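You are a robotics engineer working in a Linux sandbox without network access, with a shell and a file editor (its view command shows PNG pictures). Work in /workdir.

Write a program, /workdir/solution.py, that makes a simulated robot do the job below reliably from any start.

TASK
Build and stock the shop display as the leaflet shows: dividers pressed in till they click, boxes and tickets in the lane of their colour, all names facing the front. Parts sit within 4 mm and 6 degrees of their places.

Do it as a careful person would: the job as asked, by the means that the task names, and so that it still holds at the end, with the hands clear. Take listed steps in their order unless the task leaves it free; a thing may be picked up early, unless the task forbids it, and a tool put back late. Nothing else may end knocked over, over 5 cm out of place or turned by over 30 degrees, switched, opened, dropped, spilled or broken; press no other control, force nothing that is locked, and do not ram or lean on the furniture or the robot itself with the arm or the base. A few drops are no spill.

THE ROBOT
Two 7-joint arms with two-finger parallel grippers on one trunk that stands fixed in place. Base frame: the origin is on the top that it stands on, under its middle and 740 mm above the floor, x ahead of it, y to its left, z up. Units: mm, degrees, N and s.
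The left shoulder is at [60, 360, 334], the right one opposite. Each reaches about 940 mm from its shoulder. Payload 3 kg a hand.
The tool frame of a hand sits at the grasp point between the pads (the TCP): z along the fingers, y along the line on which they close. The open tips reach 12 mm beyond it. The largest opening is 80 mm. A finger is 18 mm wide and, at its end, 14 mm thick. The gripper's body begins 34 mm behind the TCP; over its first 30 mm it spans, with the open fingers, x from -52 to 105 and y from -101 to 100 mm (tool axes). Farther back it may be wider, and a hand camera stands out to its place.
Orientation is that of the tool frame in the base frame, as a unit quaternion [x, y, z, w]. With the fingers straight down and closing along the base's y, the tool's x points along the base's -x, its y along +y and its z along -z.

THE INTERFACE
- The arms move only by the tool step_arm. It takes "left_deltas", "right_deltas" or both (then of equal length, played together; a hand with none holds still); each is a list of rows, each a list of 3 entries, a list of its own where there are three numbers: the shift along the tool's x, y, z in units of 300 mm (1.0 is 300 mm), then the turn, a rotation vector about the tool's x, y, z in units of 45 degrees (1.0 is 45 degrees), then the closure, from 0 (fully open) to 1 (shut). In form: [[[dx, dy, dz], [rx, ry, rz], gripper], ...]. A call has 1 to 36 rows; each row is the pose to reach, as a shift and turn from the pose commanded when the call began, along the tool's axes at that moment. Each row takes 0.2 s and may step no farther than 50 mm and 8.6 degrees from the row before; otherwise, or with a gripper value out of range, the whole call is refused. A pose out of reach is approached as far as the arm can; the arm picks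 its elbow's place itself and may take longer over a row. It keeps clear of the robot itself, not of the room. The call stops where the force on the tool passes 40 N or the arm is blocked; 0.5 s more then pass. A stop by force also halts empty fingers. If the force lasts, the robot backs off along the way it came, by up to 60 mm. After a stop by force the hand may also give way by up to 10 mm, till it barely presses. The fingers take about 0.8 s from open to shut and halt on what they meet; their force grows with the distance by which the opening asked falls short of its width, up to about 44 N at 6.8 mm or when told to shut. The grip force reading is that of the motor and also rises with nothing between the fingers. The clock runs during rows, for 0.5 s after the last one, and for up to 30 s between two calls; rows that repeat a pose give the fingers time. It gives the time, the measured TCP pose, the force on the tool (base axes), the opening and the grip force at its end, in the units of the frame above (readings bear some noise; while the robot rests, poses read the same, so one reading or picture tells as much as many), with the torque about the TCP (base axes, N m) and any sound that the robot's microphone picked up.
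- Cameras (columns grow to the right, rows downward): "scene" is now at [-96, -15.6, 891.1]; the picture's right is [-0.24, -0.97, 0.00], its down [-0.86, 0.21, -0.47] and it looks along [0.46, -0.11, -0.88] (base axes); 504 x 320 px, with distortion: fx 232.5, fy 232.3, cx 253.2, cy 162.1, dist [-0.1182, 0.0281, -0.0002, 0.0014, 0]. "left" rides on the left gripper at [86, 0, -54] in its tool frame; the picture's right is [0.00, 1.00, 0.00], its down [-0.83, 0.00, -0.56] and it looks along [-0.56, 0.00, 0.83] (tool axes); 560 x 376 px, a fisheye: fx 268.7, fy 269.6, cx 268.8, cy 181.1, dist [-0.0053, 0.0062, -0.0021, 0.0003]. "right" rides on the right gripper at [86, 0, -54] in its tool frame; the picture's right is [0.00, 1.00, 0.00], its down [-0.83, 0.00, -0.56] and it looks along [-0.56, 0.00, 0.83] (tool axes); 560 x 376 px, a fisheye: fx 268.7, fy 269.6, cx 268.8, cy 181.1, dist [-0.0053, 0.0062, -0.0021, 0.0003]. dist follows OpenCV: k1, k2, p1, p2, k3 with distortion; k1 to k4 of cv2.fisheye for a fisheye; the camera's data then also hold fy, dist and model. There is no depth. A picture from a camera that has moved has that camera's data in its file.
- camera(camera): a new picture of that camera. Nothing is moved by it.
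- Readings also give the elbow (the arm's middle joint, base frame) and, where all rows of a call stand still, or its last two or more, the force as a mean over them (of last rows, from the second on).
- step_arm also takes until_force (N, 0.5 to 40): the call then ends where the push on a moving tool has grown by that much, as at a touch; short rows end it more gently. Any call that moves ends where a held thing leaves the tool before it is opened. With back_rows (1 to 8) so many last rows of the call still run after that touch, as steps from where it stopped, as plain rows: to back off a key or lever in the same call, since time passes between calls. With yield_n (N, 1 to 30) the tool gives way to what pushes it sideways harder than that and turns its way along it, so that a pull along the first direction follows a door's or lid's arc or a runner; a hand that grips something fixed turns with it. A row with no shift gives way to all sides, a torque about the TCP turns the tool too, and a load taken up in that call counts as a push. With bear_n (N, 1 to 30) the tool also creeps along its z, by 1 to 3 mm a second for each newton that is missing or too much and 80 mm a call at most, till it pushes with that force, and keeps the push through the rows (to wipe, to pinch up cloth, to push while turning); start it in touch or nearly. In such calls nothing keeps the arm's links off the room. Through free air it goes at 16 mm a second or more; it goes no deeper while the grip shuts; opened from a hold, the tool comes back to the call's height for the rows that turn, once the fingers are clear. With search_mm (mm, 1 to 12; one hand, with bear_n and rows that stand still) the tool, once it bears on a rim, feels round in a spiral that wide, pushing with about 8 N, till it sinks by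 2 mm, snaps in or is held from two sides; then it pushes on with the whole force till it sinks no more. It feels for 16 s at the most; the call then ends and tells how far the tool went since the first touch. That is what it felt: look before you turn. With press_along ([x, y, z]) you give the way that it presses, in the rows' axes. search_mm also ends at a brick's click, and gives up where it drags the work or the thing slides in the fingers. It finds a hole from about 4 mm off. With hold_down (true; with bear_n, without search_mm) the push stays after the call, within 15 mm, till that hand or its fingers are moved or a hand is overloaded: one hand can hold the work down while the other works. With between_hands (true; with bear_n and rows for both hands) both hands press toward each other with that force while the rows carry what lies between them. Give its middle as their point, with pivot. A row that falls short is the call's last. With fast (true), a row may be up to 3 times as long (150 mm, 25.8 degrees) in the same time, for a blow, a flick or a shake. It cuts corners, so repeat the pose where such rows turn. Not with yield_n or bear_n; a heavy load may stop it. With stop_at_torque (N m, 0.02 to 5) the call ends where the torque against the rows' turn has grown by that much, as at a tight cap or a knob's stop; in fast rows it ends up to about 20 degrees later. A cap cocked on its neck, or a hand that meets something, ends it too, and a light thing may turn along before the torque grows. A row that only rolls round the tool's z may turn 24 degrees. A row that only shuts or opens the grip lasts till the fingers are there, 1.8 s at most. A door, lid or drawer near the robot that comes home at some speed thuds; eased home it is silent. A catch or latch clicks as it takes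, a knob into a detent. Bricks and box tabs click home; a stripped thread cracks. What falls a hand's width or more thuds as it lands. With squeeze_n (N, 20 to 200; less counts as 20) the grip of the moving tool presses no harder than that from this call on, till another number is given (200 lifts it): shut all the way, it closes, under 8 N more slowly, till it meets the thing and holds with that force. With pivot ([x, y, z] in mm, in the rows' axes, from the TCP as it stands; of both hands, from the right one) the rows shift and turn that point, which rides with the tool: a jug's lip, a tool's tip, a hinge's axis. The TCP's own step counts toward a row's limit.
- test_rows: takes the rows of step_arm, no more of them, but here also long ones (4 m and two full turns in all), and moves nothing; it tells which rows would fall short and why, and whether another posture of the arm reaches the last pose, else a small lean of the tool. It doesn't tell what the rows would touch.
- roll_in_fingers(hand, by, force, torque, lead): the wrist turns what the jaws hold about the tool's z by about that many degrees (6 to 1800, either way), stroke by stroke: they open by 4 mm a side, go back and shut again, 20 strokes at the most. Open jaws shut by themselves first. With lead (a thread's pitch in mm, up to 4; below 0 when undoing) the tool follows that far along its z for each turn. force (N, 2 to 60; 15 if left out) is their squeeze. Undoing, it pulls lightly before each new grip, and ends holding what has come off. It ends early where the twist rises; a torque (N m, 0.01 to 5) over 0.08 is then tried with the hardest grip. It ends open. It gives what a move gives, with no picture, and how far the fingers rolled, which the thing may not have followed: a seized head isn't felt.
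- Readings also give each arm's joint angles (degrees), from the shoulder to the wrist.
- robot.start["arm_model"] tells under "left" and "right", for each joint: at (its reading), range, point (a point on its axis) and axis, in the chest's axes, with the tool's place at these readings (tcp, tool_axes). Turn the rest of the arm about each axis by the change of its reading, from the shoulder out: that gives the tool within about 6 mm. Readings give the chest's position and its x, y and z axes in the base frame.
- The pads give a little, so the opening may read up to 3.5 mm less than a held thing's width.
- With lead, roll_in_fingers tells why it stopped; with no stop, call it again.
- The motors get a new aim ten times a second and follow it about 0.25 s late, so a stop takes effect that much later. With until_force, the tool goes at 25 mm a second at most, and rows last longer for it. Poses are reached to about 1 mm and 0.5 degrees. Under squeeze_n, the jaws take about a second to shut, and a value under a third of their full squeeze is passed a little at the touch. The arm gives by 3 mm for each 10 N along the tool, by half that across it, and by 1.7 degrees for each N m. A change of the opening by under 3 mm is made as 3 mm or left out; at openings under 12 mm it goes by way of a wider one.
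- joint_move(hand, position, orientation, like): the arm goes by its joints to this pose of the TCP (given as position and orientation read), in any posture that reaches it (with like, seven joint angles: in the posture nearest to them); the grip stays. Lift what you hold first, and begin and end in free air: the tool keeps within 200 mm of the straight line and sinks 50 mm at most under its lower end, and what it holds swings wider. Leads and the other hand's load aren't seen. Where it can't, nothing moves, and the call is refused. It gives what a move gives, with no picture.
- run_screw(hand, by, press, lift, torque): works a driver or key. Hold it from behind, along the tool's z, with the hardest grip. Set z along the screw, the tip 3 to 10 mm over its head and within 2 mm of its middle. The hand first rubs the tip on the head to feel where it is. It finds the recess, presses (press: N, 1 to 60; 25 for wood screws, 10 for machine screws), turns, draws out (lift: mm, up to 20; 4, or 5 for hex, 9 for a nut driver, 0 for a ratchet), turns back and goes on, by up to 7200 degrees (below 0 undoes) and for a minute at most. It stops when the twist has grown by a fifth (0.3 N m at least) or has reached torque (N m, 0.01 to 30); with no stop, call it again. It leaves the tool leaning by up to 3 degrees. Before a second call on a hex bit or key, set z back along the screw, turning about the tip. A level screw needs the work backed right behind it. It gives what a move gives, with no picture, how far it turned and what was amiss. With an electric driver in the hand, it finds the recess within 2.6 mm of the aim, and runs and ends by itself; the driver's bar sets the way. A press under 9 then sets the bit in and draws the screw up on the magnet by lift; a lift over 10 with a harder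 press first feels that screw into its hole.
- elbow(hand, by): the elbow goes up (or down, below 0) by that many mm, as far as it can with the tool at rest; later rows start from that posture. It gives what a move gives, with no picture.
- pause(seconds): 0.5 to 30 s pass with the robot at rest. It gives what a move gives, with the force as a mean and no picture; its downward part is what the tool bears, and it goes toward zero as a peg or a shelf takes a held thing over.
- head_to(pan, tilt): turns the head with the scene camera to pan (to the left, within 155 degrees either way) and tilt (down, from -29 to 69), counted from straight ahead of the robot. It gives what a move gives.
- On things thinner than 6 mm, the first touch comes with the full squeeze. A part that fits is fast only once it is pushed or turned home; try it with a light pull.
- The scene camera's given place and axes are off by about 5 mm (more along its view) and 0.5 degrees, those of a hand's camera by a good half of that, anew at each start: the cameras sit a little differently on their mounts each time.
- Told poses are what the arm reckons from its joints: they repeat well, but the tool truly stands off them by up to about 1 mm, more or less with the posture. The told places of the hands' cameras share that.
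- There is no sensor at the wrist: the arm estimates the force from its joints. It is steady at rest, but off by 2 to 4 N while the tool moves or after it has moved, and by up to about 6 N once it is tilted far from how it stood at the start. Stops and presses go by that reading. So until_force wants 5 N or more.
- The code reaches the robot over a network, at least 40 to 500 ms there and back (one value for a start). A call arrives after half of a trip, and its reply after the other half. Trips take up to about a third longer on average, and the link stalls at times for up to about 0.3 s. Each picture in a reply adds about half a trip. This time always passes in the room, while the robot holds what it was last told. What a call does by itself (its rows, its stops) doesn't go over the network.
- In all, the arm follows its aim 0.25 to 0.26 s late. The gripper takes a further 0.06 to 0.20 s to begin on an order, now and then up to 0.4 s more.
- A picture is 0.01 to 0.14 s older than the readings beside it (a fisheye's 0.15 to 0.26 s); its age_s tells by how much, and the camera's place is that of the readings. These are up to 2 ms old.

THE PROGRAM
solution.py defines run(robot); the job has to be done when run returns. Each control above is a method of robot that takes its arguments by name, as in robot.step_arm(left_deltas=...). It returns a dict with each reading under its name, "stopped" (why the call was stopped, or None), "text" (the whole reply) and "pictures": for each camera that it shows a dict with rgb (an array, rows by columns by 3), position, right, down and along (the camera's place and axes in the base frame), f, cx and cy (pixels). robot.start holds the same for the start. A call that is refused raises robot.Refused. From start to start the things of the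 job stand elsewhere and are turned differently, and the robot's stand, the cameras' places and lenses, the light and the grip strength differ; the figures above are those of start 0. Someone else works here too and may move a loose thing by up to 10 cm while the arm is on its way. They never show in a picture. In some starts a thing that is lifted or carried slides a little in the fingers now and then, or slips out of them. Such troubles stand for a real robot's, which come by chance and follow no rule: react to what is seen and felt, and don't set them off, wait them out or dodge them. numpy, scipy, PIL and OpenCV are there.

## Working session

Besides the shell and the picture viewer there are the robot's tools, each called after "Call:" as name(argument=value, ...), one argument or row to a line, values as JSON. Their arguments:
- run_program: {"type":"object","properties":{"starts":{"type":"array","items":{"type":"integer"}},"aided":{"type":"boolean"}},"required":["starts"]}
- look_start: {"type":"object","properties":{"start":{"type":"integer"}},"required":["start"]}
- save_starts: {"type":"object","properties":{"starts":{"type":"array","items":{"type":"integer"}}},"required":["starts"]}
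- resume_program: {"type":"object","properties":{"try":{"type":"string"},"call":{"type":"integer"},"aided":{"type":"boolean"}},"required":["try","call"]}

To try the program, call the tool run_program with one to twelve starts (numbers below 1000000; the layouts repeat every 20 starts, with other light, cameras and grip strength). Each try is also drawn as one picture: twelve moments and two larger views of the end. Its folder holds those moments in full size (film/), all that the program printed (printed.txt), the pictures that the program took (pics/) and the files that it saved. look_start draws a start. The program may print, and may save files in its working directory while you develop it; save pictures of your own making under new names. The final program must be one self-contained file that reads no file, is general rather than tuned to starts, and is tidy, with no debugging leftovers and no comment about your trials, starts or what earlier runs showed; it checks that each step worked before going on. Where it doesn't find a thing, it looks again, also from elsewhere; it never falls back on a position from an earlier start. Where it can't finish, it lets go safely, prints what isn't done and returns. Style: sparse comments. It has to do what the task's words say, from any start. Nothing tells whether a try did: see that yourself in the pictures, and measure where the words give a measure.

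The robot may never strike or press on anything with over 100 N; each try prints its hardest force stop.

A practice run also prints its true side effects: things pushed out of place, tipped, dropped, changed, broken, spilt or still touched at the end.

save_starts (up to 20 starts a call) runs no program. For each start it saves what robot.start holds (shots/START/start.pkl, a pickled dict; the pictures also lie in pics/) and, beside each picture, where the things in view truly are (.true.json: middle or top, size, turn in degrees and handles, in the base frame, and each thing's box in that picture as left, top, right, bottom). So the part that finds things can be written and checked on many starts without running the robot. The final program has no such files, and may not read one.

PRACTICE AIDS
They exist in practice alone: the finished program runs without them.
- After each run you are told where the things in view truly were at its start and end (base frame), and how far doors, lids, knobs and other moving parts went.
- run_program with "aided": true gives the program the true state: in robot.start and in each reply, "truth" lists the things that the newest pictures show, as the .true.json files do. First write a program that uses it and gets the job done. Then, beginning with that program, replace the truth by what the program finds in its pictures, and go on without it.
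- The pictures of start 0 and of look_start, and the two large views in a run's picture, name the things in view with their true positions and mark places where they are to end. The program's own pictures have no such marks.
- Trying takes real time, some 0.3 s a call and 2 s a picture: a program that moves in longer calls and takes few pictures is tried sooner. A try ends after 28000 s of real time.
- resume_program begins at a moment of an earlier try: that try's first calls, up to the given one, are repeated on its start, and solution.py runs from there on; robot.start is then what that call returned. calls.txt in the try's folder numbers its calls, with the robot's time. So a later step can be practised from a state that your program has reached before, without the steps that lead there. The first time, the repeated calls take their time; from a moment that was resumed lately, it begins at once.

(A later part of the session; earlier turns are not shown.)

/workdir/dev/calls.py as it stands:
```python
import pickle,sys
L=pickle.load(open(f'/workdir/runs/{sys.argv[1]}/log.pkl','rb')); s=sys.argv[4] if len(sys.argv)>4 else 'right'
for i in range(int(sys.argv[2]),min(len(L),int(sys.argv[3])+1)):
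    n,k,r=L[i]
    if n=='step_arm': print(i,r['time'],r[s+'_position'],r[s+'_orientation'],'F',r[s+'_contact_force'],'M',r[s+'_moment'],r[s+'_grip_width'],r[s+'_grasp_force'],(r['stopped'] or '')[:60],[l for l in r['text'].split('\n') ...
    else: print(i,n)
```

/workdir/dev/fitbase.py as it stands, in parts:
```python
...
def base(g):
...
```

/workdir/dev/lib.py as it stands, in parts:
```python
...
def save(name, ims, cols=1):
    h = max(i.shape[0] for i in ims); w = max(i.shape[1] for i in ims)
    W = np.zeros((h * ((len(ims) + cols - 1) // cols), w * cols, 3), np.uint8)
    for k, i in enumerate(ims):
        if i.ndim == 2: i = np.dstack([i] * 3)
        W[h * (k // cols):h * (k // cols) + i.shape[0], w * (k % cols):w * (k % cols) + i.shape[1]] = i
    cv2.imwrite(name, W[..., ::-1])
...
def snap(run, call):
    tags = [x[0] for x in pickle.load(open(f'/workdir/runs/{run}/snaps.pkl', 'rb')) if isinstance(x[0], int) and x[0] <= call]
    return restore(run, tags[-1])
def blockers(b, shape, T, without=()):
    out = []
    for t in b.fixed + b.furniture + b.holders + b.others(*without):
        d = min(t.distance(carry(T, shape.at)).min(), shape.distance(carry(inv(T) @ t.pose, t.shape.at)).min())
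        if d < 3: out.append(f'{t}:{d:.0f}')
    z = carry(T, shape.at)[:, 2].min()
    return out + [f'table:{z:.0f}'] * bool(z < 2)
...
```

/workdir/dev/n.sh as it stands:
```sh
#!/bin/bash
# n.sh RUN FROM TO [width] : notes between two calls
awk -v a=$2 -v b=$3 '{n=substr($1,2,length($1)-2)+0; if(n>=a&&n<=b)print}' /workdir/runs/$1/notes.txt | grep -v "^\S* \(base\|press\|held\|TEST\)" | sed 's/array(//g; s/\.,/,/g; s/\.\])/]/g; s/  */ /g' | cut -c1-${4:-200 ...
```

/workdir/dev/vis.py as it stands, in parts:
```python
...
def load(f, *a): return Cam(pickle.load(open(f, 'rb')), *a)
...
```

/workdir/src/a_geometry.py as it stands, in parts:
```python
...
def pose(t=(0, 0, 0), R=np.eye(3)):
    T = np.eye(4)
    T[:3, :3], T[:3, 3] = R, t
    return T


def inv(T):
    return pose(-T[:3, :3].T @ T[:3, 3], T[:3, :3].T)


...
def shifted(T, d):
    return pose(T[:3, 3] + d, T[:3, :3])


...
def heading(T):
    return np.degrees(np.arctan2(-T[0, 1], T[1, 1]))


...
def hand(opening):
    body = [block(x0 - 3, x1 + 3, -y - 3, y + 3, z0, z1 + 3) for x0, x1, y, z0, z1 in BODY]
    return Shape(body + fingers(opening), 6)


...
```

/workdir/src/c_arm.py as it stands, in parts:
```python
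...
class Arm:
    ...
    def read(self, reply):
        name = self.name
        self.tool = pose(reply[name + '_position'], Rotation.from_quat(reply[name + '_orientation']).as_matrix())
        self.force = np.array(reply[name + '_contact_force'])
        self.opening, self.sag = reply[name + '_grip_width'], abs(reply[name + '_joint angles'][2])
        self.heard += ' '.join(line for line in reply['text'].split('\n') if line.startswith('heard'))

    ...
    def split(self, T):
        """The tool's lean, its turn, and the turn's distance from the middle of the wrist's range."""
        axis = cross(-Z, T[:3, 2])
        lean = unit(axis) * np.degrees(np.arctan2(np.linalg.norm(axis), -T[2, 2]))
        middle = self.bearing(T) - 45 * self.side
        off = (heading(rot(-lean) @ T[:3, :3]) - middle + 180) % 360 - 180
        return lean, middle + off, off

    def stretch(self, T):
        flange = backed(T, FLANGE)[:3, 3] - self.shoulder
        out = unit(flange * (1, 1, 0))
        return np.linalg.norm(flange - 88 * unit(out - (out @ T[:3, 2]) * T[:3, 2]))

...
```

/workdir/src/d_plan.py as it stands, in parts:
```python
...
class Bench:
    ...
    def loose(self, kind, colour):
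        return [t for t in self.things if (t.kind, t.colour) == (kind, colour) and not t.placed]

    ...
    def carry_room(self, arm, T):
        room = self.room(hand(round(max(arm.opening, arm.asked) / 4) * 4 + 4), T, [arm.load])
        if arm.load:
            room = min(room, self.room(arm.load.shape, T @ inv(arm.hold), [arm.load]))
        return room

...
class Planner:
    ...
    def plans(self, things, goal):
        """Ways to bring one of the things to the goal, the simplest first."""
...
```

```bash
cd /workdir; grep -E "^\[(39[4-9]|40[0-9]|41[0-2]|68[6-9]|69[0-9])\]" runs/030_start64/notes.txt | cut -c1-190; python dev/calls.py 030_start64 686 699 right | cut -c1-200; python - <<'P'
import pickle
L=pickle.load(open('/workdir/runs/030_start64/log.pkl','rb'))
for i in (394,395,396,397,398,399,400,401,402,403): print(i,L[i][0],L[i][2].get('text','')[:300].replace('\n',' | '))
for i in (697,698): print(L[i][2]['right_elbow'],L[i][2]['right_joint angles'],L[i][2]['left_position'])
P
```

```text
[403] plan [('purple ticket', 'right', [-4.0, 0.0, 44.0], 40, [254.0, 271.0, 9.0])] 16
[404] TEST right hand would fall short: row 6 (row 6: the arm would meet the other arm; short by 48.0 mm and 3.0 degrees; another posture of 
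[407] pick purple ticket right [-4.4   0.   43.64] [   9.    5. -175.] moved [-1.58 -1.01  0.17] [-0.77 -0.99 -5.42] 0.82 57 <err [-2.1  0.2  1.1] yaw -1 tilt 0>
[410] grasp purple ticket right 40 39.2 [-0.5 -2.2  2.1] <err [-2.1  0.2  1.1] yaw 0 tilt 1>
[411] TROUBLE no free way for the right hand
[686] grasp purple ticket right 40 39.6 [-0.6 -1.7  0.9] <err [-1.7 -0.2  0.6] yaw -1 tilt 1>
[687] TROUBLE no free way for the right hand
[695] TEST right hand would fall short: row 1, 2 (row 1: the arm would meet the other arm; short by 171.0 mm and 0.0 degrees; another posture
[696] TEST right hand would fall short: row 1, 2 (row 1: the arm would meet the other arm; short by 171.0 mm and 0.0 degrees; another posture
686 1256.0 [252.9, 349.7, 43.6] [0.997, -0.011, 0.081, -0.016] F [-0.6, -1.7, 0.9] M [0.32, 0.0, 0.09] 39.6 17.6  []
687 1257.6 [252.9, 350.0, 66.2] [0.997, -0.011, 0.081, -0.016] F [-0.1, -0.6, 0.4] M [0.17, 0.02, 0.08] 39.6 17.5  []
688 1259.2 [252.9, 350.0, 66.1] [0.997, -0.011, 0.081, -0.016] F [0.0, -0.6, 0.4] M [0.17, 0.02, 0.09] 39.6 17.6  []
689 1260.1 [252.8, 349.6, 68.1] [0.997, -0.011, 0.081, -0.016] F [-0.1, -0.6, -0.1] M [0.14, 0.02, 0.1] 39.6 18.1  []
690 1261.2 [252.9, 349.7, 68.1] [0.997, -0.011, 0.081, -0.016] F [-0.1, -0.6, -0.2] M [0.15, 0.02, 0.11] 39.6 17.9  []
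691 1263.3 [253.0, 349.6, 43.6] [0.997, -0.011, 0.08, -0.016] F [-0.3, -1.2, 1.7] M [0.25, 0.18, 0.12] 39.6 17.4 stopped in row 2 (right hand): the force on the tool changed []
692 1264.7 [253.1, 349.6, 43.5] [0.997, -0.011, 0.08, -0.016] F [0.3, -1.1, 0.7] M [0.28, 0.16, 0.13] 49.6 0.1  []
693 1266.2 [253.1, 349.1, 68.3] [0.997, -0.011, 0.08, -0.016] F [-1.7, -0.9, 0.1] M [0.2, -0.09, -0.11] 49.6 0.0  []
694 1267.2 [253.2, 349.1, 68.2] [0.997, -0.011, 0.08, -0.016] F [-1.6, -1.0, 0.1] M [0.2, -0.1, -0.11] 49.6 0.2  []
695 test_rows
696 test_rows
697 test_rows
698 1273.4 [274.6, 14.8, 239.9] [0.987, -0.16, -0.001, 0.0] F [0.4, -0.5, 0.8] M [0.11, 0.01, -0.15] 49.6 0.0  []
699 test_rows
394 test_rows every row is in reach
395 step_arm time: 730.7 | left_position: [-244.2, 664.1, 320.0] | left_orientation: [0.707, -0.707, 0.0, -0.001] | left_contact_force: [-1.2, 0.0, -0.3] | left_mean force: [-1.18, 0.03, -0.32] | left_moment: [0.09, -0.07, 0.08] | left_grip_width: 35.6 | left_grasp_force: 0.1 | left_joint angles: [-130.7, -19.6, -4.1, 141.4, -1
396 joint_move time: 734.2 | left_position: [-244.2, 664.1, 320.0] | left_orientation: [0.707, -0.707, 0.0, -0.001] | left_contact_force: [-1.1, 0.0, -0.1] | left_moment: [0.07, -0.04, 0.11] | left_grip_width: 35.6 | left_grasp_force: 0.0 | left_joint angles: [-130.7, -19.6, -4.1, 141.4, -1.5, 58.1, -43.8] | left_elbow: [74.0, 33
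397 joint_move time: 737.4 | left_position: [279.6, 729.7, 320.1] | left_orientation: [-0.126, 0.992, -0.001, -0.001] | left_contact_force: [-1.8, 1.3, -0.8] | left_moment: [-0.15, -0.15, 0.0] | left_grip_width: 35.6 | left_grasp_force: 0.0 | left_joint angles: [-57.9, -19.4, -1.4, 141.2, -0.5, 58.4, -44.4] | left_elbow: [44.0, 3
398 joint_move time: 740.4 | left_position: [473.3, 239.5, 319.7] | left_orientation: [0.001, 1.0, -0.001, 0.001] | left_contact_force: [-0.5, 0.9, -0.2] | left_moment: [0.01, 0.06, 0.13] | left_grip_width: 35.6 | left_grasp_force: 0.1 | left_joint angles: [15.7, -19.5, 0.4, 141.4, 0.2, 57.9, 15.9] | left_elbow: [33.2, 367.1, 659
399 test_rows every row is in reach
400 joint_move time: 743.7 | left_position: [278.9, 730.3, 319.9] | left_orientation: [-0.124, 0.992, -0.001, -0.002] | left_contact_force: [-2.3, -0.2, -1.2] | left_moment: [0.04, -0.25, -0.03] | left_grip_width: 35.6 | left_grasp_force: 0.0 | left_joint angles: [-57.5, -19.4, -1.8, 141.2, -0.8, 58.4, -44.6] | left_elbow: [42.8,
401 joint_move time: 746.8 | left_position: [-244.6, 663.8, 320.4] | left_orientation: [-0.707, 0.707, 0.002, 0.001] | left_contact_force: [-1.8, -1.1, -1.6] | left_moment: [0.12, -0.14, 0.07] | left_grip_width: 35.6 | left_grasp_force: 0.1 | left_joint angles: [-130.7, -19.7, -4.2, 141.5, -1.6, 58.0, -43.8] | left_elbow: [74.2, 
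402 joint_move time: 749.4 | left_position: [-244.3, 663.9, 320.0] | left_orientation: [-0.706, 0.708, 0.002, -0.001] | left_contact_force: [-1.8, -0.9, -1.0] | left_moment: [0.05, -0.17, 0.15] | left_grip_width: 35.6 | left_grasp_force: 0.1 | left_joint angles: [-130.7, -19.7, -4.1, 141.5, -1.7, 57.9, -43.7] | left_elbow: [74.2,
403 test_rows every row is in reachTraceback (most recent call last):
  File "<stdin>", line 4, in <module>
KeyError: 'right_elbow'
```

```bash
cd /workdir; cat > /tmp/p1.py <<'P'
exec(open('/workdir/dev/lib.py').read())
for run,c0,c1,grip in (('030_start64',393,411,None),('030_start60',440,457,None)):
    job=snap(run,c0); L=pickle.load(open(f'/workdir/runs/{run}/log.pkl','rb')); b=job.bench; a=job.right
    a.read(L[c1][2]); a.aim=a.tool; a.asked=0
    t=b.loose('ticket','purple')[0]; a.load=t; a.hold=inv(shifted(t.pose,22*Z))@a.tool
    print([ (str(h),h.pose[:3,3].round()) for h in b.holders if 'ticket' in h.kind])
    for z in (0,15,50,100,200):
        for y in (0,-40,-80,-160):
            T=shifted(a.tool,(0,y,z)); print(z,y,round(b.carry_room(a,T),1),blockers(b,hand(44),T,[t]),blockers(b,t.shape,T@inv(a.hold),[t]),round(a.stretch(T)))
P
python /tmp/p1.py
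```

```text
[('ticket holder', array([254., 271.,   9.])), ('ticket holder', array([254., 191.,   9.])), ('ticket holder', array([250., 352.,   9.]))]
0 0 9.7 [] [] 636
0 -40 8.8 [] [] 597
0 -80 9.1 [] [] 559
0 -160 9.1 [] [] 482
15 0 10.0 [] [] 635
15 -40 10.7 [] [] 596
15 -80 18.7 [] [] 557
15 -160 23.9 [] [] 481
50 0 9.4 [] [] 633
50 -40 10.1 [] [] 594
50 -80 18.1 [] [] 556
50 -160 25 [] [] 479
100 0 10.0 [] [] 634
100 -40 11.3 [] [] 596
100 -80 19.3 [] [] 557
100 -160 25 [] [] 480
200 0 10.0 [] [] 649
200 -40 12.1 [] [] 611
200 -80 18.9 [] [] 573
200 -160 25 [] [] 499
[('ticket holder', array([204., 222.,   9.])), ('ticket holder', array([204., 142.,   9.])), ('ticket holder', array([204., 301.,   9.]))]
0 0 9.4 [] [] 657
0 -40 9.4 [] [] 622
0 -80 9.4 [] [] 587
0 -160 -0.4 ['teal box:-0'] [] 520
15 0 12.0 [] [] 654
15 -40 24.3 [] [] 619
15 -80 24.4 [] [] 585
15 -160 -0.3 ['teal box:-0'] [] 517
50 0 12.0 [] [] 650
50 -40 25 [] [] 614
50 -80 25 [] [] 579
50 -160 21.1 [] [] 512
100 0 12.0 [] [] 646
100 -40 25 [] [] 611
100 -80 25 [] [] 575
100 -160 25 [] [] 508
200 0 10.2 [] [] 650
200 -40 24.9 [] [] 615
200 -80 25 [] [] 581
200 -160 25 [] [] 514
```

```bash
cd /workdir; cat > /tmp/p1.py <<'P'
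exec(open('/workdir/dev/lib.py').read())
for run,c0,c1 in (('030_start64',393,411),('030_start60',440,457)):
    job=snap(run,c0); b=job.bench
    t=b.loose('ticket','purple')[0]; goal=b.base.pose@pose((-45.7,-54,13))
    for plan in islice(job.planner.plans([t],goal),8):
        print([(m.arm.name,m.grip.pose[:3,3].round().tolist(),m.arm.split(m.start@m.grip.pose)[0].round().tolist(),round(m.arm.split(m.start@m.grip.pose)[1]),m.target[:3,3].round().tolist(),round(heading(m.target)),round(m.cost,1)) for m in plan])
P
python /tmp/p1.py
```

```text
[('right', [-4.0, 0.0, 44.0], [3.0, -6.0, 0.0], 185, [254.0, 271.0, 9.0], 180, np.float64(-0.3)), ('left', [-7.0, 0.0, 42.0], [0.0, 30.0, -0.0], 0, [307.0, -44.0, 29.0], 0, np.float64(-0.0))]
[('right', [0.0, 0.0, 34.0], [2.0, 8.0, -0.0], 185, [254.0, 271.0, 9.0], 180, np.float64(3.2)), ('left', [-7.0, 0.0, 42.0], [0.0, 30.0, -0.0], 0, [307.0, -44.0, 29.0], 0, np.float64(-0.0))]
[('right', [-4.0, 0.0, 44.0], [3.0, -6.0, 0.0], 185, [254.0, 271.0, 9.0], 180, np.float64(-0.3)), ('right', [-6.0, 0.0, 43.0], [0.0, 20.0, -0.0], 0, [307.0, -44.0, 29.0], 0, np.float64(0.3))]
[('right', [0.0, 0.0, 34.0], [2.0, 8.0, -0.0], 185, [254.0, 271.0, 9.0], 180, np.float64(3.2)), ('right', [-6.0, 0.0, 43.0], [0.0, 20.0, -0.0], 0, [307.0, -44.0, 29.0], 0, np.float64(0.3))]
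[('right', [-4.0, 0.0, 44.0], [3.0, -6.0, 0.0], 185, [254.0, 191.0, 9.0], 0, np.float64(-0.6)), ('right', [-6.0, 0.0, 43.0], [-0.0, -20.0, 0.0], 180, [307.0, -44.0, 29.0], 0, np.float64(0.0))]
[('right', [0.0, 0.0, 34.0], [2.0, 8.0, -0.0], 185, [254.0, 191.0, 9.0], 0, np.float64(3.1)), ('right', [-6.0, 0.0, 43.0], [-0.0, -20.0, 0.0], 180, [307.0, -44.0, 29.0], 0, np.float64(0.0))]
[('right', [-4.0, 0.0, 44.0], [3.0, -6.0, 0.0], 185, [254.0, 191.0, 9.0], 0, np.float64(-0.6)), ('right', [-7.0, 0.0, 42.0], [-0.0, -30.0, 0.0], 180, [307.0, -44.0, 29.0], 0, np.float64(0.4))]
[('right', [0.0, 0.0, 34.0], [2.0, 8.0, -0.0], 185, [254.0, 191.0, 9.0], 0, np.float64(3.1)), ('right', [-7.0, 0.0, 42.0], [-0.0, -30.0, 0.0], 180, [307.0, -44.0, 29.0], 0, np.float64(0.4))]
[('right', [0.0, 0.0, 34.0], [-0.0, 51.0, 0.0], 0, [204.0, 142.0, 9.0], 180, np.float64(5.5)), ('left', [-6.0, 0.0, 43.0], [0.0, 20.0, -0.0], 0, [257.0, -93.0, 29.0], 0, np.float64(0.0))]
[('right', [0.0, 0.0, 34.0], [-0.0, 59.0, 0.0], 0, [204.0, 142.0, 9.0], 180, np.float64(5.9)), ('left', [-6.0, 0.0, 43.0], [0.0, 20.0, -0.0], 0, [257.0, -93.0, 29.0], 0, np.float64(0.0))]
[('right', [0.0, 0.0, 34.0], [-0.0, 29.0, 0.0], 180, [204.0, 301.0, 9.0], 0, np.float64(4.0)), ('right', [0.0, 0.0, 34.0], [0.0, 52.0, -0.0], 0, [204.0, 142.0, 9.0], 180, np.float64(5.5)), ('left', [-6.0, 0.0, 43.0], [0.0, 20.0, -0.0], 0, [257.0, -93.0, 29.0], 0, np.float64(0.0))]
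[('left', [0.0, 0.0, 34.0], [-0.0, 51.0, 0.0], 0, [204.0, 301.0, 9.0], 0, np.float64(4.1)), ('right', [0.0, 0.0, 34.0], [0.0, 52.0, -0.0], 0, [204.0, 142.0, 9.0], 180, np.float64(5.5)), ('left', [-6.0, 0.0, 43.0], [0.0, 20.0, -0.0], 0, [257.0, -93.0, 29.0], 0, np.float64(0.0))]
[('right', [0.0, 0.0, 34.0], [-0.0, 29.0, 0.0], 180, [204.0, 301.0, 9.0], 0, np.float64(4.0)), ('right', [0.0, 0.0, 34.0], [0.0, 60.0, -0.0], 0, [204.0, 142.0, 9.0], 180, np.float64(5.9)), ('left', [-6.0, 0.0, 43.0], [0.0, 20.0, -0.0], 0, [257.0, -93.0, 29.0], 0, np.float64(0.0))]
[('left', [0.0, 0.0, 34.0], [-0.0, 51.0, 0.0], 0, [204.0, 301.0, 9.0], 0, np.float64(4.1)), ('right', [0.0, 0.0, 34.0], [0.0, 60.0, -0.0], 0, [204.0, 142.0, 9.0], 180, np.float64(5.9)), ('left', [-6.0, 0.0, 43.0], [0.0, 20.0, -0.0], 0, [257.0, -93.0, 29.0], 0, np.float64(0.0))]
[('right', [0.0, 0.0, 34.0], [-0.0, 29.0, 0.0], 180, [204.0, 222.0, 9.0], 0, np.float64(3.9)), ('right', [0.0, 0.0, 34.0], [0.0, 0.0, -0.0], 0, [204.0, 222.0, 9.0], 180, np.float64(2.6)), ('left', [-7.0, 0.0, 42.0], [0.0, 30.0, -0.0], 0, [257.0, -93.0, 29.0], 0, np.float64(0.0))]
[('left', [0.0, 0.0, 34.0], [-0.0, 51.0, 0.0], 0, [204.0, 222.0, 9.0], 0, np.float64(4.1)), ('right', [0.0, 0.0, 34.0], [0.0, 0.0, -0.0], 0, [204.0, 222.0, 9.0], 180, np.float64(2.6)), ('left', [-7.0, 0.0, 42.0], [0.0, 30.0, -0.0], 0, [257.0, -93.0, 29.0], 0, np.float64(0.0))]
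```

```bash
cd /workdir; for r in 63 65 66; do grep -B3 -A2 "STOP" runs/030_start$r/notes.txt | grep -v "held thing" | grep -B3 -A2 "STOP" | cut -c1-200 | head -24; echo ==; done; n=$(grep -n "STEP ('ticket', 'orange" runs/030_start63/notes.txt | head -1 | sed 's/.*\[\([0-9]*\)\].*/\1/'); dev/n.sh 030_start63 $n 2000 200 | grep -v stock | head -40
```

```text
[432] grasp teal ticket right 40 39.4 [ 0.2 -2.2 -0.8] <err [-2.8 -0.7 -1.4] yaw 2 tilt 0>
[436] held teal ticket <err [-2.5 -0.  -2.1] yaw 1 tilt 9>
[436] base [ 0.2  -0.5   0.02] [-0.03  0.02 -0.21] 0.79 46
[440] STOP stopped in row 2 (right hand): the force on the tool passed its limit at 40 N (the readings are from after the stop); the commanded pose is now the measured one
[440] lower ticket True 10.6 [-0.5 -1.5  2.9] 
[441] lower ticket True 10.6 [-0.8 -0.5  1. ] 
==
[617] lower ticket True 10.6 [-1.1 -0.2  0.9] 
[618] lower ticket True 10.6 [-1.1 -0.4 -0.1] 
[620] held teal ticket <err [ 1.4 -0.2 -0.6] yaw -0 tilt 9>
[622] STOP stopped in row 2 (right hand): the force on the tool passed its limit at 40 N (the readings are from after the stop); the commanded pose is now the measured one
[622] lower ticket True 10.4 [-0.8 -0.4 -1.1] 
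[623] lower ticket True 10.4 [ 0.1 -0.8 -0.5] 
==
[473] grasp purple ticket right 40 39.2 [ 2.5  2.4 -0.7] <err [ 1.3 -0.1  0.2] yaw 0 tilt 0>
[475] TEST right hand would fall short: row 2, 3 (row 2: the arm would meet the other arm; short by 67.0 mm and 0.0 degrees; another posture 
[479] held purple ticket <err [ 1.1 -0.7  0.7] yaw 0 tilt 2>
[481] STOP stopped in row 3 (right hand): the force on the tool passed its limit at 40 N (the readings are from after the stop); the commanded pose is now the measured one
[481] lower ticket True 0.4 [ 3.6  2.3 -0.5] 
[483] STEP ('ticket', 'purple', (-45.7, -54.0, 13)) 3
==
[359] STEP ('ticket', 'orange', (-45.7, 0.0, 13)) 1
[376] plan [('orange ticket', 'right', [-4.0, 0.0, 44.0], 40, [206.0, 92.0, 9.0])] 11
[379] pick orange ticket right [-4.4 0. 43.64] [ 20. 0. -178.] moved [-2.76 -2.33 0.09] [ 0.02 -1.55 -1.06] 0.68 59 <err [ 0.8 -0.7 0. ] yaw -0 tilt 0>
[382] grasp orange ticket right 40 39.2 [ 0.1 -1. -0.6] <err [ 0.8 -0.7 0. ] yaw -0 tilt 0>
[389] lower ticket True 11.7 [-0.8 -1.8 0.1] 
[390] lower ticket True 11.3 [-1.5 -1.9 -1.5] 
[394] lower ticket True 1.1 [-1.4 -1.6 0.8] 
[396] STEP ('ticket', 'orange', (-45.7, 0.0, 13)) 2
[402] plan [('orange ticket', 'left', [-4.0, 0.0, 44.0], 40, [258.0, -91.0, 29.0])] 8
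[405] pick orange ticket left [-4.4 0. 43.64] [ 22. 0. 179.] moved [-2.05 1.12 0.09] [-0. -1.72 0.44] 0.66 62 <err [1.1 0.8 0.1] yaw 0 tilt 0>
[408] grasp orange ticket left 40 39.2 [-1.4 0.3 2.4] <err [ 1.1 -0.2 0.1] yaw 0 tilt 0>
[417] lower ticket False 0.3 [-1.4 0.3 0.6] 
[420] confirm orange ticket [ 0.86 0.17 -0.01] [0.03 0.77 0.72] 0.43 70 <err [ 1.5 -0.5 -0.9] yaw 1 tilt 0> <err [ 0.6 -0.7 -0.9] yaw -0 tilt 0>
[420] STEP ('ticket', 'teal', (-45.7, 54.0, 13)) 1
[426] plan [('teal ticket', 'right', [-6.0, 0.0, 43.0], 40, [258.0, -37.0, 29.0])] 8
[429] pick teal ticket right [-5.6 0. 43.28] [ 16. -3. -178.] moved [ 0.72 -1.09 0.24] [-0.3 -1.31 1.1 ] 0.8 53 <err [-2.8 -1.7 -1.4] yaw 2 tilt 0>
[432] grasp teal ticket right 40 39.4 [ 0.2 -2.2 -0.8] <err [-2.8 -0.7 -1.4] yaw 2 tilt 0>
[440] STOP stopped in row 2 (right hand): the force on the tool passed its limit at 40 N (the readings are from after the stop); the commanded pose is now the measured one
[440] lower ticket True 10.6 [-0.5 -1.5 2.9] 
[441] lower ticket True 10.6 [-0.8 -0.5 1. ] 
[447] lower ticket True 10.5 [-1.1 -0.8 0.8] 
[453] lower ticket False 0.5 [-2.2 -1.7 1.1] 
[456] confirm teal ticket [0. 0. 0.] [0. 0. 0.] 0.0 0 <err [ 1.7 -0.7 -0.9] yaw -0 tilt 6> <err [ 1.7 -0.7 -0.9] yaw -0 tilt 6>
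[467] confirm teal ticket [-2.96 -0.55 -0.1 ] [ 0.01 -1.96 -0.13] 0.89 130 <err [-1.2 -1.2 -1. ] yaw -0 tilt 6> <err [ 1.7 -0.7 -0.9] yaw -0 tilt 6>
[467] TROUBLE the teal ticket does not sit right
[478] STEP ('ticket', 'teal', (-45.7, 54.0, 13)) 2
[478] TROUBLE no hand can get at it
[493] STEP ('ticket', 'purple', (-45.7, -54.0, 13)) 2
[503] plan [('purple ticket', 'right', [0.0, 0.0, 34.0], 40, [206.0, 92.0, 9.0])] 16
[506] pick purple ticket right [ 0. 0. 34.] [ -3. -0. -179.] moved [ 0.3 -0.79 -0.19] [-0.03 -0.14 -1.24] 0.93 62 <err [-0.8 -0.7 -1. ] yaw -0 tilt 0>
[509] grasp purple ticket right 40 39.7 [-1.2 -1. 1.1] <err [-0.8 -0.7 -1. ] yaw -0 tilt 0>
[516] lower ticket True 8.1 [-0.6 -0.2 0.5] 
[517] lower ticket True 1.6 [-1.5 -0.7 -0.8] 
[519] STEP ('ticket', 'purple', (-45.7, -54.0, 13)) 3
[525] plan [('purple ticket', 'left', [-4.0, 0.0, 44.0], 40, [257.0, -145.0, 29.0])] 10
[528] pick purple ticket left [-4.4 0. 43.64] [ 22. 0. 179.] moved [-1.89 -0.36 0.1 ] [-0.04 -0.92 0.27] 0.66 62 <err [1.2 0.3 0.1] yaw 0 tilt 0>
[531] grasp purple ticket left 40 39.2 [-1.1 1. 1.6] <err [1.2 0.3 0.1] yaw 0 tilt 0>
[540] lower ticket False 0.1 [-1. 1.2 2.1] 
[543] confirm purple ticket [ 1.1 -0.34 0.11] [0. 0.55 4.91] 0.51 70 <err [ 1.6 -1. -0.7] yaw 5 tilt 0> <err [ 0.5 -0.7 -0.8] yaw -0 tilt 0>
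[543] STEP ('ticket', 'teal', (-45.7, 54.0, 13)) 3
```

```bash
cd /workdir; n=$(grep -n "STEP ('ticket', 'teal" runs/030_start65/notes.txt | head -1 | sed 's/.*\[\([0-9]*\)\].*/\1/'); dev/n.sh 030_start65 $n 2000 170 | grep -v "WIDE\|lower" | head -75
```

```text
[448] confirm orange ticket [-1.91 -1.17 0.44] [ 0.02 -0.14 -0.31] 0.81 109 <err [-1.1 -1.2 1.9] yaw -1 tilt 0> <err [0.8 0. 1.4] yaw -0 tilt 0>
[448] STEP ('ticket', 'teal', (-45.7, 54.0, 13)) 1
[472] plan [('teal ticket', 'right', [0.0, 0.0, 34.0], 40, [204.0, 142.0, 9.0])] 34
[475] pick teal ticket right [ 0. 0. 34.] [-0. 0. -0.] moved [ 1.13 -1.61 0.22] [0.02 0.85 0.19] 0.93 62 <err [ 0.7 0.1 -0.5] yaw -0 tilt 0>
[478] grasp teal ticket right 40 39.9 [0.8 0.4 0.7] <err [ 0.7 0.1 -0.5] yaw -0 tilt 0>
[481] STOP stopped in row 5 (right hand): the held thing left the tool; the commanded pose is now the measured one
[481] TROUBLE stopped in row 5 (right hand): the held thing left the tool
[500] stock [('purple ticket', [203, 301, 29], 0, 0.7, 0.84), ('teal ticket', [203, 219, 29], 0, 0.64, 0.8)]
[500] STEP ('ticket', 'purple', (-45.7, -54.0, 13)) 1
[507] plan [('purple ticket', 'right', [0.0, 0.0, 34.0], 40, [204.0, 142.0, 9.0])] 11
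[510] pick purple ticket right [ 0. 0. 34.] [-0. 60. 0.] moved [ 0.1 -0.28 0.01] [ 0.02 -0.17 -0.58] 0.84 38 <err [0.1 0.5 0.9] yaw -0 tilt 0>
[513] grasp purple ticket right 40 39.7 [-0.2 -2. -0.5] <err [0.1 0.5 0.9] yaw -0 tilt 0>
[514] TROUBLE no free way for the right hand
[541] stock [('purple ticket', [203, 300, 29], 0, 0.7, 0.84), ('teal ticket', [203, 219, 29], 0, 0.64, 0.8)]
[541] STEP ('ticket', 'teal', (-45.7, 54.0, 13)) 2
[563] plan [('teal ticket', 'right', [0.0, 0.0, 34.0], 40, [204.0, 142.0, 9.0])] 30
[567] pick teal ticket right [ 0. 0. 34.] [ 1. 0. -180.] moved [-1.17 -0.2 -0.29] [ 0.03 -0.29 -0.53] 0.93 62 <err [-0.4 -0.3 0.9] yaw -0 tilt 0>
[570] grasp teal ticket right 40 39.5 [-0.3 -0.6 -1. ] <err [-0.4 0.7 0.9] yaw -0 tilt 0>
[600] TROUBLE the teal ticket does not go in
[622] STOP stopped in row 2 (right hand): the force on the tool passed its limit at 40 N (the readings are from after the stop); the commanded pose is now the measured on
[647] stock [('purple ticket', [203, 300, 29], 0, 0.7, 0.84), ('teal ticket', [202, 219, 29], 0, 0.64, 0.8)]
[647] STEP ('ticket', 'purple', (-45.7, -54.0, 13)) 2
[654] plan [('purple ticket', 'right', [0.0, 0.0, 34.0], 40, [204.0, 142.0, 9.0])] 13
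[657] pick purple ticket right [ 0. 0. 34.] [ 0. 52. -0.] moved [ 0.11 -0.56 0.02] [0.03 0.49 0.11] 0.88 38 <err [ 0.3 -0.1 0.9] yaw -0 tilt 0>
[660] grasp purple ticket right 40 39.5 [-0.1 -4.3 -2.9] <err [ 0.3 -0.1 0.9] yaw -0 tilt 0>
[661] TROUBLE no free way for the right hand
[688] gone teal ticket
[688] stock [('purple ticket', [203, 300, 29], 0, 0.7, 0.84), ('teal ticket', [196, 220, 33], 1, 0.51, 0.58)]
[688] STEP ('ticket', 'purple', (-45.7, -54.0, 13)) 3
[696] plan [('purple ticket', 'right', [0.0, 0.0, 34.0], 40, [204.0, 142.0, 9.0])] 17
[699] pick purple ticket right [ 0. 0. 34.] [ 0. 45. -0.] moved [-1.19 -0.16 -0. ] [ 0. -1.2 0.06] 0.84 40 <err [0.1 0.7 0.9] yaw -0 tilt 3>
[702] grasp purple ticket right 40 39.5 [-0.4 -2.1 -1.9] <err [ 0.1 -0.3 0.9] yaw -0 tilt 3>
[703] TROUBLE no free way for the right hand
[737] STEP ('ticket', 'purple', (-45.7, -54.0, 13)) 4
[737] TROUBLE no free way for the right hand
[739] STEP ('ticket', 'teal', (-45.7, 54.0, 13)) 3
[740] plan [('teal ticket', 'right', [-6.0, 0.0, 43.0], 40, [257.0, 14.0, 31.0])] 1
[740] TROUBLE no free way for the right hand
[742] STEP ('ticket', 'teal', (-45.7, 54.0, 13)) 4
[743] plan [('teal ticket', 'right', [-6.0, 0.0, 43.0], 40, [257.0, 14.0, 31.0])] 0
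[743] TROUBLE no free way for the right hand
[760] stock [('purple ticket', [199, 300, 43], 0, 0.7, 0.84), ('teal ticket', [196, 220, 33], 1, 0.51, 0.58)]
[760] STEP ('ticket', 'purple', (-45.7, -54.0, 13)) 5
[767] plan [('purple ticket', 'right', [0.0, 0.0, 34.0], 40, [204.0, 142.0, 9.0])] 11
[770] pick purple ticket right [ 0. 0. 34.] [ 0. 59. -0.] moved [-2.43 0.25 -0.04] [ 0.02 2.01 -0.01] 0.68 67 <err [16.9 0.2 25.6] yaw -0 tilt 70>
[773] grasp purple ticket right 40 0.0 [ 0. -3.7 -2.9] <err [16.9 0.2 25.6] yaw -0 tilt 70>
[774] TROUBLE the fingers missed the purple ticket
[793] stock [('purple ticket', [197, 300, 43], 0, 0.7, 0.84), ('teal ticket', [196, 220, 33], 1, 0.51, 0.58)]
[793] STEP ('ticket', 'teal', (-45.7, 54.0, 13)) 5
[801] plan [('teal ticket', 'right', [-4.0, 0.0, 44.0], 40, [203.0, 222.0, 9.0])] 15
[804] pick teal ticket right [-4.4 0. 43.64] [-3. 6. 0.] moved [-0.03 -0.48 -3.55] [ 2.24 -8.98 -1.17] 0.95 106 <err [0.4 0.1 1.1] yaw -1 tilt 14>
[804] TROUBLE the purple ticket is not where it was
[823] stock [('teal ticket', [196, 219, 29], -1, 0.51, 0.58), ('purple ticket', [181, 301, 18], -1, 0.86, 0.73)]
[823] STEP ('ticket', 'teal', (-45.7, 54.0, 13)) 6
[838] plan [('teal ticket', 'right', [-4.0, 0.0, 44.0], 40, [203.0, 222.0, 9.0])] 26
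[841] pick teal ticket right [-4.4 0. 43.64] [ -4. 1. 179.] moved [-1.12 0.13 -1.86] [ 2.15 -0.32 -0.72] 0.85 93 <err [-0.7 0.2 -0.7] yaw -2 tilt 14>
[844] grasp teal ticket right 40 39.5 [-1.6 0.2 -1.1] <err [ 0.3 0.2 -0.7] yaw 0 tilt 15>
[845] TROUBLE no free way for the right hand
[872] stock [('teal ticket', [195, 219, 27], -2, 0.51, 0.58), ('purple ticket', [181, 301, 18], -1, 0.86, 0.73)]
[872] STEP ('ticket', 'teal', (-45.7, 54.0, 13)) 7
[879] plan [('teal ticket', 'right', [-4.0, 0.0, 44.0], 40, [203.0, 222.0, 9.0])] 11
[882] pick teal ticket right [-4.4 0. 43.64] [ 1. -3. -2.] moved [-5.65 0.81 -3.02] [-0.61 -1.75 1.73] 0.13 62 <err [10.6 0. 8.3] yaw 0 tilt 70>
[894] TROUBLE the teal ticket is not where it was
[913] stock [('purple ticket', [181, 301, 18], -1, 0.86, 0.73), ('teal ticket', [179, 221, 17], 0, 0.86, 0.67)]
[913] STEP ('ticket', 'purple', (-45.7, -54.0, 13)) 6
[920] plan [('purple ticket', 'right', [-6.0, 0.0, 43.0], 40, [203.0, 222.0, 9.0])] 12
[923] pick purple ticket right [-5.6 0. 43.28] [ 1. 48. -0.] moved [-0.18 -0.72 2.48] [-0.85 -0.83 0.09] 0.74 104 <err [ 0.3 -0.1 3.2] yaw -0 tilt 70>
[926] grasp purple ticket right 40 39.1 [-0.7 -2.5 -2.6] <err [ 0.3 -0.1 3.2] yaw -0 tilt 70>
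[927] TROUBLE no free way for the right hand
[954] stock [('purple ticket', [180, 300, 20], 0, 0.86, 0.73), ('teal ticket', [179, 221, 17], 0, 0.86, 0.67)]
[954] GAVE UP 5 too many attempts with the teal ticket failed
```

```bash
cd /workdir; grep -h "held.*ticket" runs/030_start6[35]/notes.txt | head -30; cat > /tmp/v1.py <<'P'
exec(open('/workdir/dev/lib.py').read())
ims=[]
for run,calls in (('030_start63',(388,393,436,446)),('030_start65',(576,581,586,591))):
    L=pickle.load(open(f'/workdir/runs/{run}/log.pkl','rb'))
    for c in calls:
        k=min((i for i in range(c-3,c+4) if L[i][0]=='camera'),key=lambda i:abs(i-c))
        p=list(L[k][2]['pictures'].values())[0]; im=cv2.imdecode(p['rgb'],1)[60:330,150:390][::-1,::-1]
        ims.append(cv2.resize(im,None,fx=1.6,fy=1.6,interpolation=cv2.INTER_CUBIC)); print(run,k)
save('/tmp/a.png',ims,4)
P
python /tmp/v1.py
```

```text
[387] held orange ticket <err [ 0.2 -0.3  0.3] yaw -0 tilt 0>
[392] held orange ticket <err [ 0.1 -0.5 -0.5] yaw -0 tilt 3>
[413] held orange ticket <err [-0.9 -0.4 -0.8] yaw -0 tilt 2>
[436] held teal ticket <err [-2.5 -0.  -2.1] yaw 1 tilt 9>
[443] held teal ticket <err [ -0.7   0.1 -12.6] yaw 1 tilt 11>
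[449] held teal ticket <err [ -0.6  -0.2 -12.4] yaw 1 tilt 11>
[514] held purple ticket <err [ 1.3 -0.4 -1.1] yaw -0 tilt 2>
[536] held purple ticket <err [-0.6 -0.1 -0.4] yaw 0 tilt 1>
[430] held orange ticket <err [-0.  -0.4 -1.4] yaw -0 tilt 2>
[519] held purple ticket <err [ 0.3 -0.5  0.7] yaw -1 tilt 0>
[574] held teal ticket <err [-0.2 -0.6  0.9] yaw -0 tilt 1>
[580] held teal ticket <err [ 0.3 -0.1  0.2] yaw -0 tilt 5>
[585] held teal ticket <err [0.7 0.2 0.1] yaw -0 tilt 7>
[590] held teal ticket <err [ 1.1 -0.6 -0.1] yaw 0 tilt 8>
[596] held teal ticket <err [ 0.8 -0.3 -0.3] yaw -0 tilt 9>
[605] held teal ticket <err [ 1.4 -0.2 -0.1] yaw -0 tilt 8>
[610] held teal ticket <err [ 1.2 -0.2 -0.4] yaw -0 tilt 9>
[615] held teal ticket <err [ 0.9  0.  -0.4] yaw 0 tilt 9>
[620] held teal ticket <err [ 1.4 -0.2 -0.6] yaw -0 tilt 9>
[625] held teal ticket <err [ 1.5 -1.1 -1. ] yaw -0 tilt 9>
[666] held purple ticket <err [0.4 0.4 0.8] yaw -0 tilt 1>
[708] held purple ticket <err [0.3 0.1 1.1] yaw 0 tilt 3>
[713] held purple ticket <err [-0.6 -0.6 16. ] yaw -0 tilt 1>
[718] held purple ticket <err [-0.5 -0.4 16.4] yaw -0 tilt 3>
[723] held purple ticket <err [ 0.6  0.4 16. ] yaw -0 tilt 7>
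[728] held purple ticket <err [ 0.7 -0.1 15.9] yaw -0 tilt 6>
[850] held teal ticket <err [-0.6 -0.5 -0.7] yaw 0 tilt 15>
[932] held purple ticket <err [0.6 0.3 3. ] yaw -1 tilt 70>
030_start63 387
030_start63 392
030_start63 436
030_start63 443
030_start65 574
030_start65 580
030_start65 585
030_start65 590
```

View /tmp/a.png

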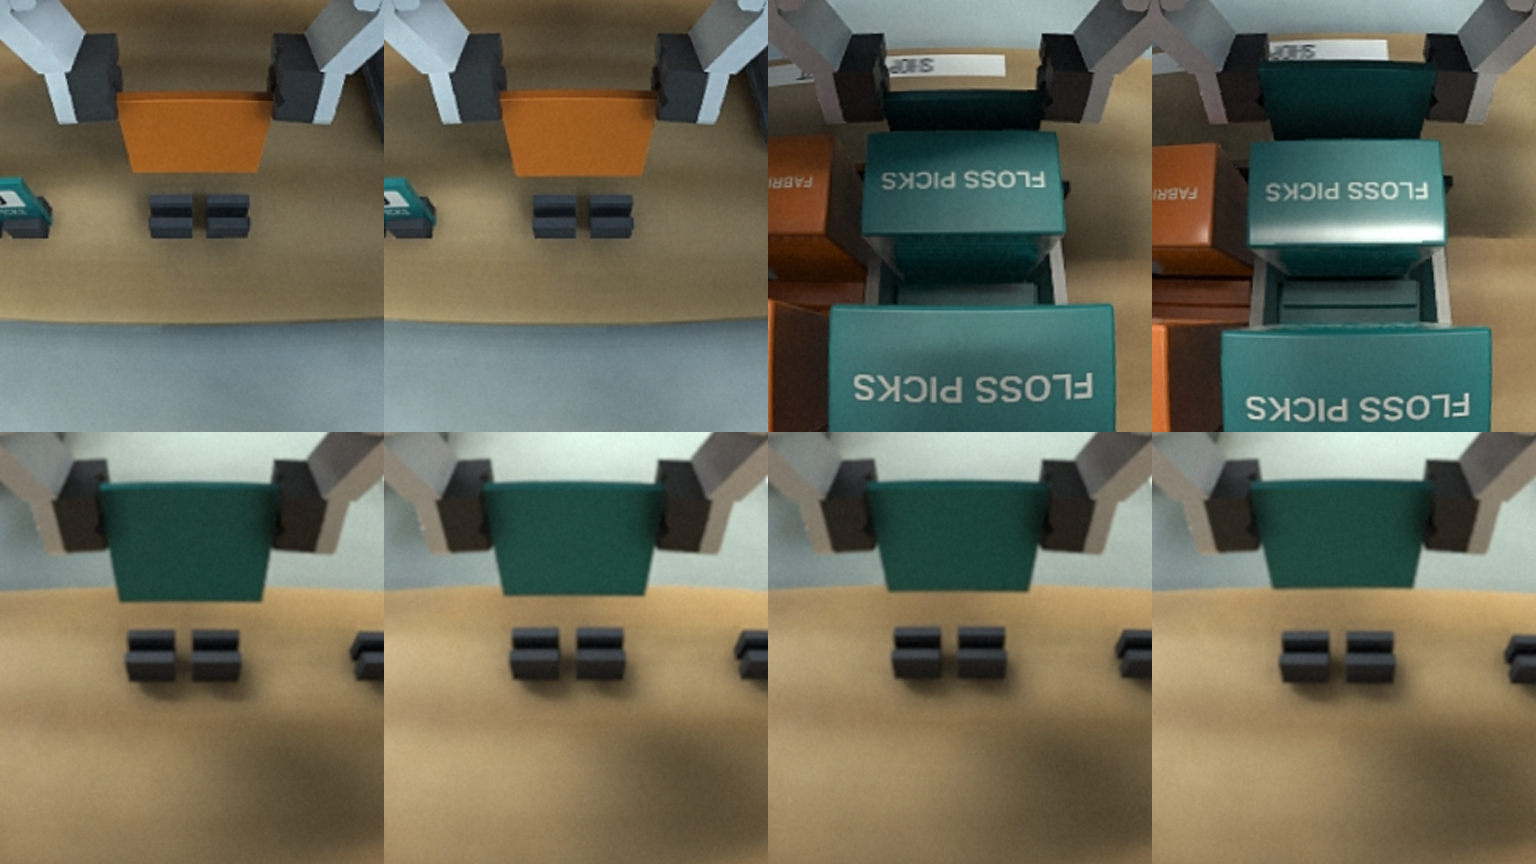

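```bash
cd /workdir; cat > /tmp/sl.py <<'P'
import glob,re,numpy as np
for f in sorted(glob.glob('/workdir/runs/0[123]*/notes.txt')):
    n=0;ev=[];first=False
    for l in open(f):
        w=l.split()
        if len(w)>1 and w[1]=='grasp': n+=1; first=True; kind=[k for k in ('box','ticket','divider','rail','panel') if k in l][0]
        m=re.search(r'held .*<err \[(.*?)\] yaw (\S+) tilt (\d+)',l)
        if m and first:
            first=False; e=np.array(m[1].split(),float)
            if abs(e[2])>2.5 or np.abs(e[:2]).max()>3: ev.append(f'{n}:{kind}:slide{e.round().astype(int).tolist()}t{m[3]}')
        if 'STOP' in l and 'left the tool' in l: ev.append(f'{n}:{kind}:OUT')
    if n>3: print(f.split('/')[-2],n,' '.join(ev))
P
python /tmp/sl.py
```

```text
Traceback (most recent call last):
  File "/tmp/sl.py", line 11, in <module>
    if 'STOP' in l and 'left the tool' in l: ev.append(f'{n}:{kind}:OUT')
                                                              ^^^^
NameError: name 'kind' is not defined
```

```bash
cd /workdir; sed -i 's/n=0;ev=\[\];first=False/n=0;ev=[];first=False;kind="?"/' /tmp/sl.py; python /tmp/sl.py; cp /tmp/sl.py dev/slides.py
```

```text
026_start40 19 14:ticket:slide[1, 0, 4]t1
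026_start47 26 
027_start41 16 14:box:slide[0, 0, 14]t0
027_start42 14 
027_start43 17 
027_start46 15 7:box:OUT
027_start48 21 13:box:slide[1, 0, 19]t0
027_start56 21 7:rail:slide[0, 0, 3]t2 17:ticket:OUT
030_start60 21 
030_start61 16 7:rail:slide[-1, 2, -4]t2 15:ticket:slide[0, 0, 4]t8
030_start63 18 
030_start64 25 25:ticket:slide[-5, 0, 0]t11
030_start65 26 2:divider:slide[0, 0, 4]t0 4:divider:slide[-1, 0, 3]t0 8:box:OUT 9:box:OUT 16:panel:OUT 19:ticket:OUT 26:ticket:slide[1, 0, 3]t70
030_start66 18 
030_start68 19 
030_start69 18 
```

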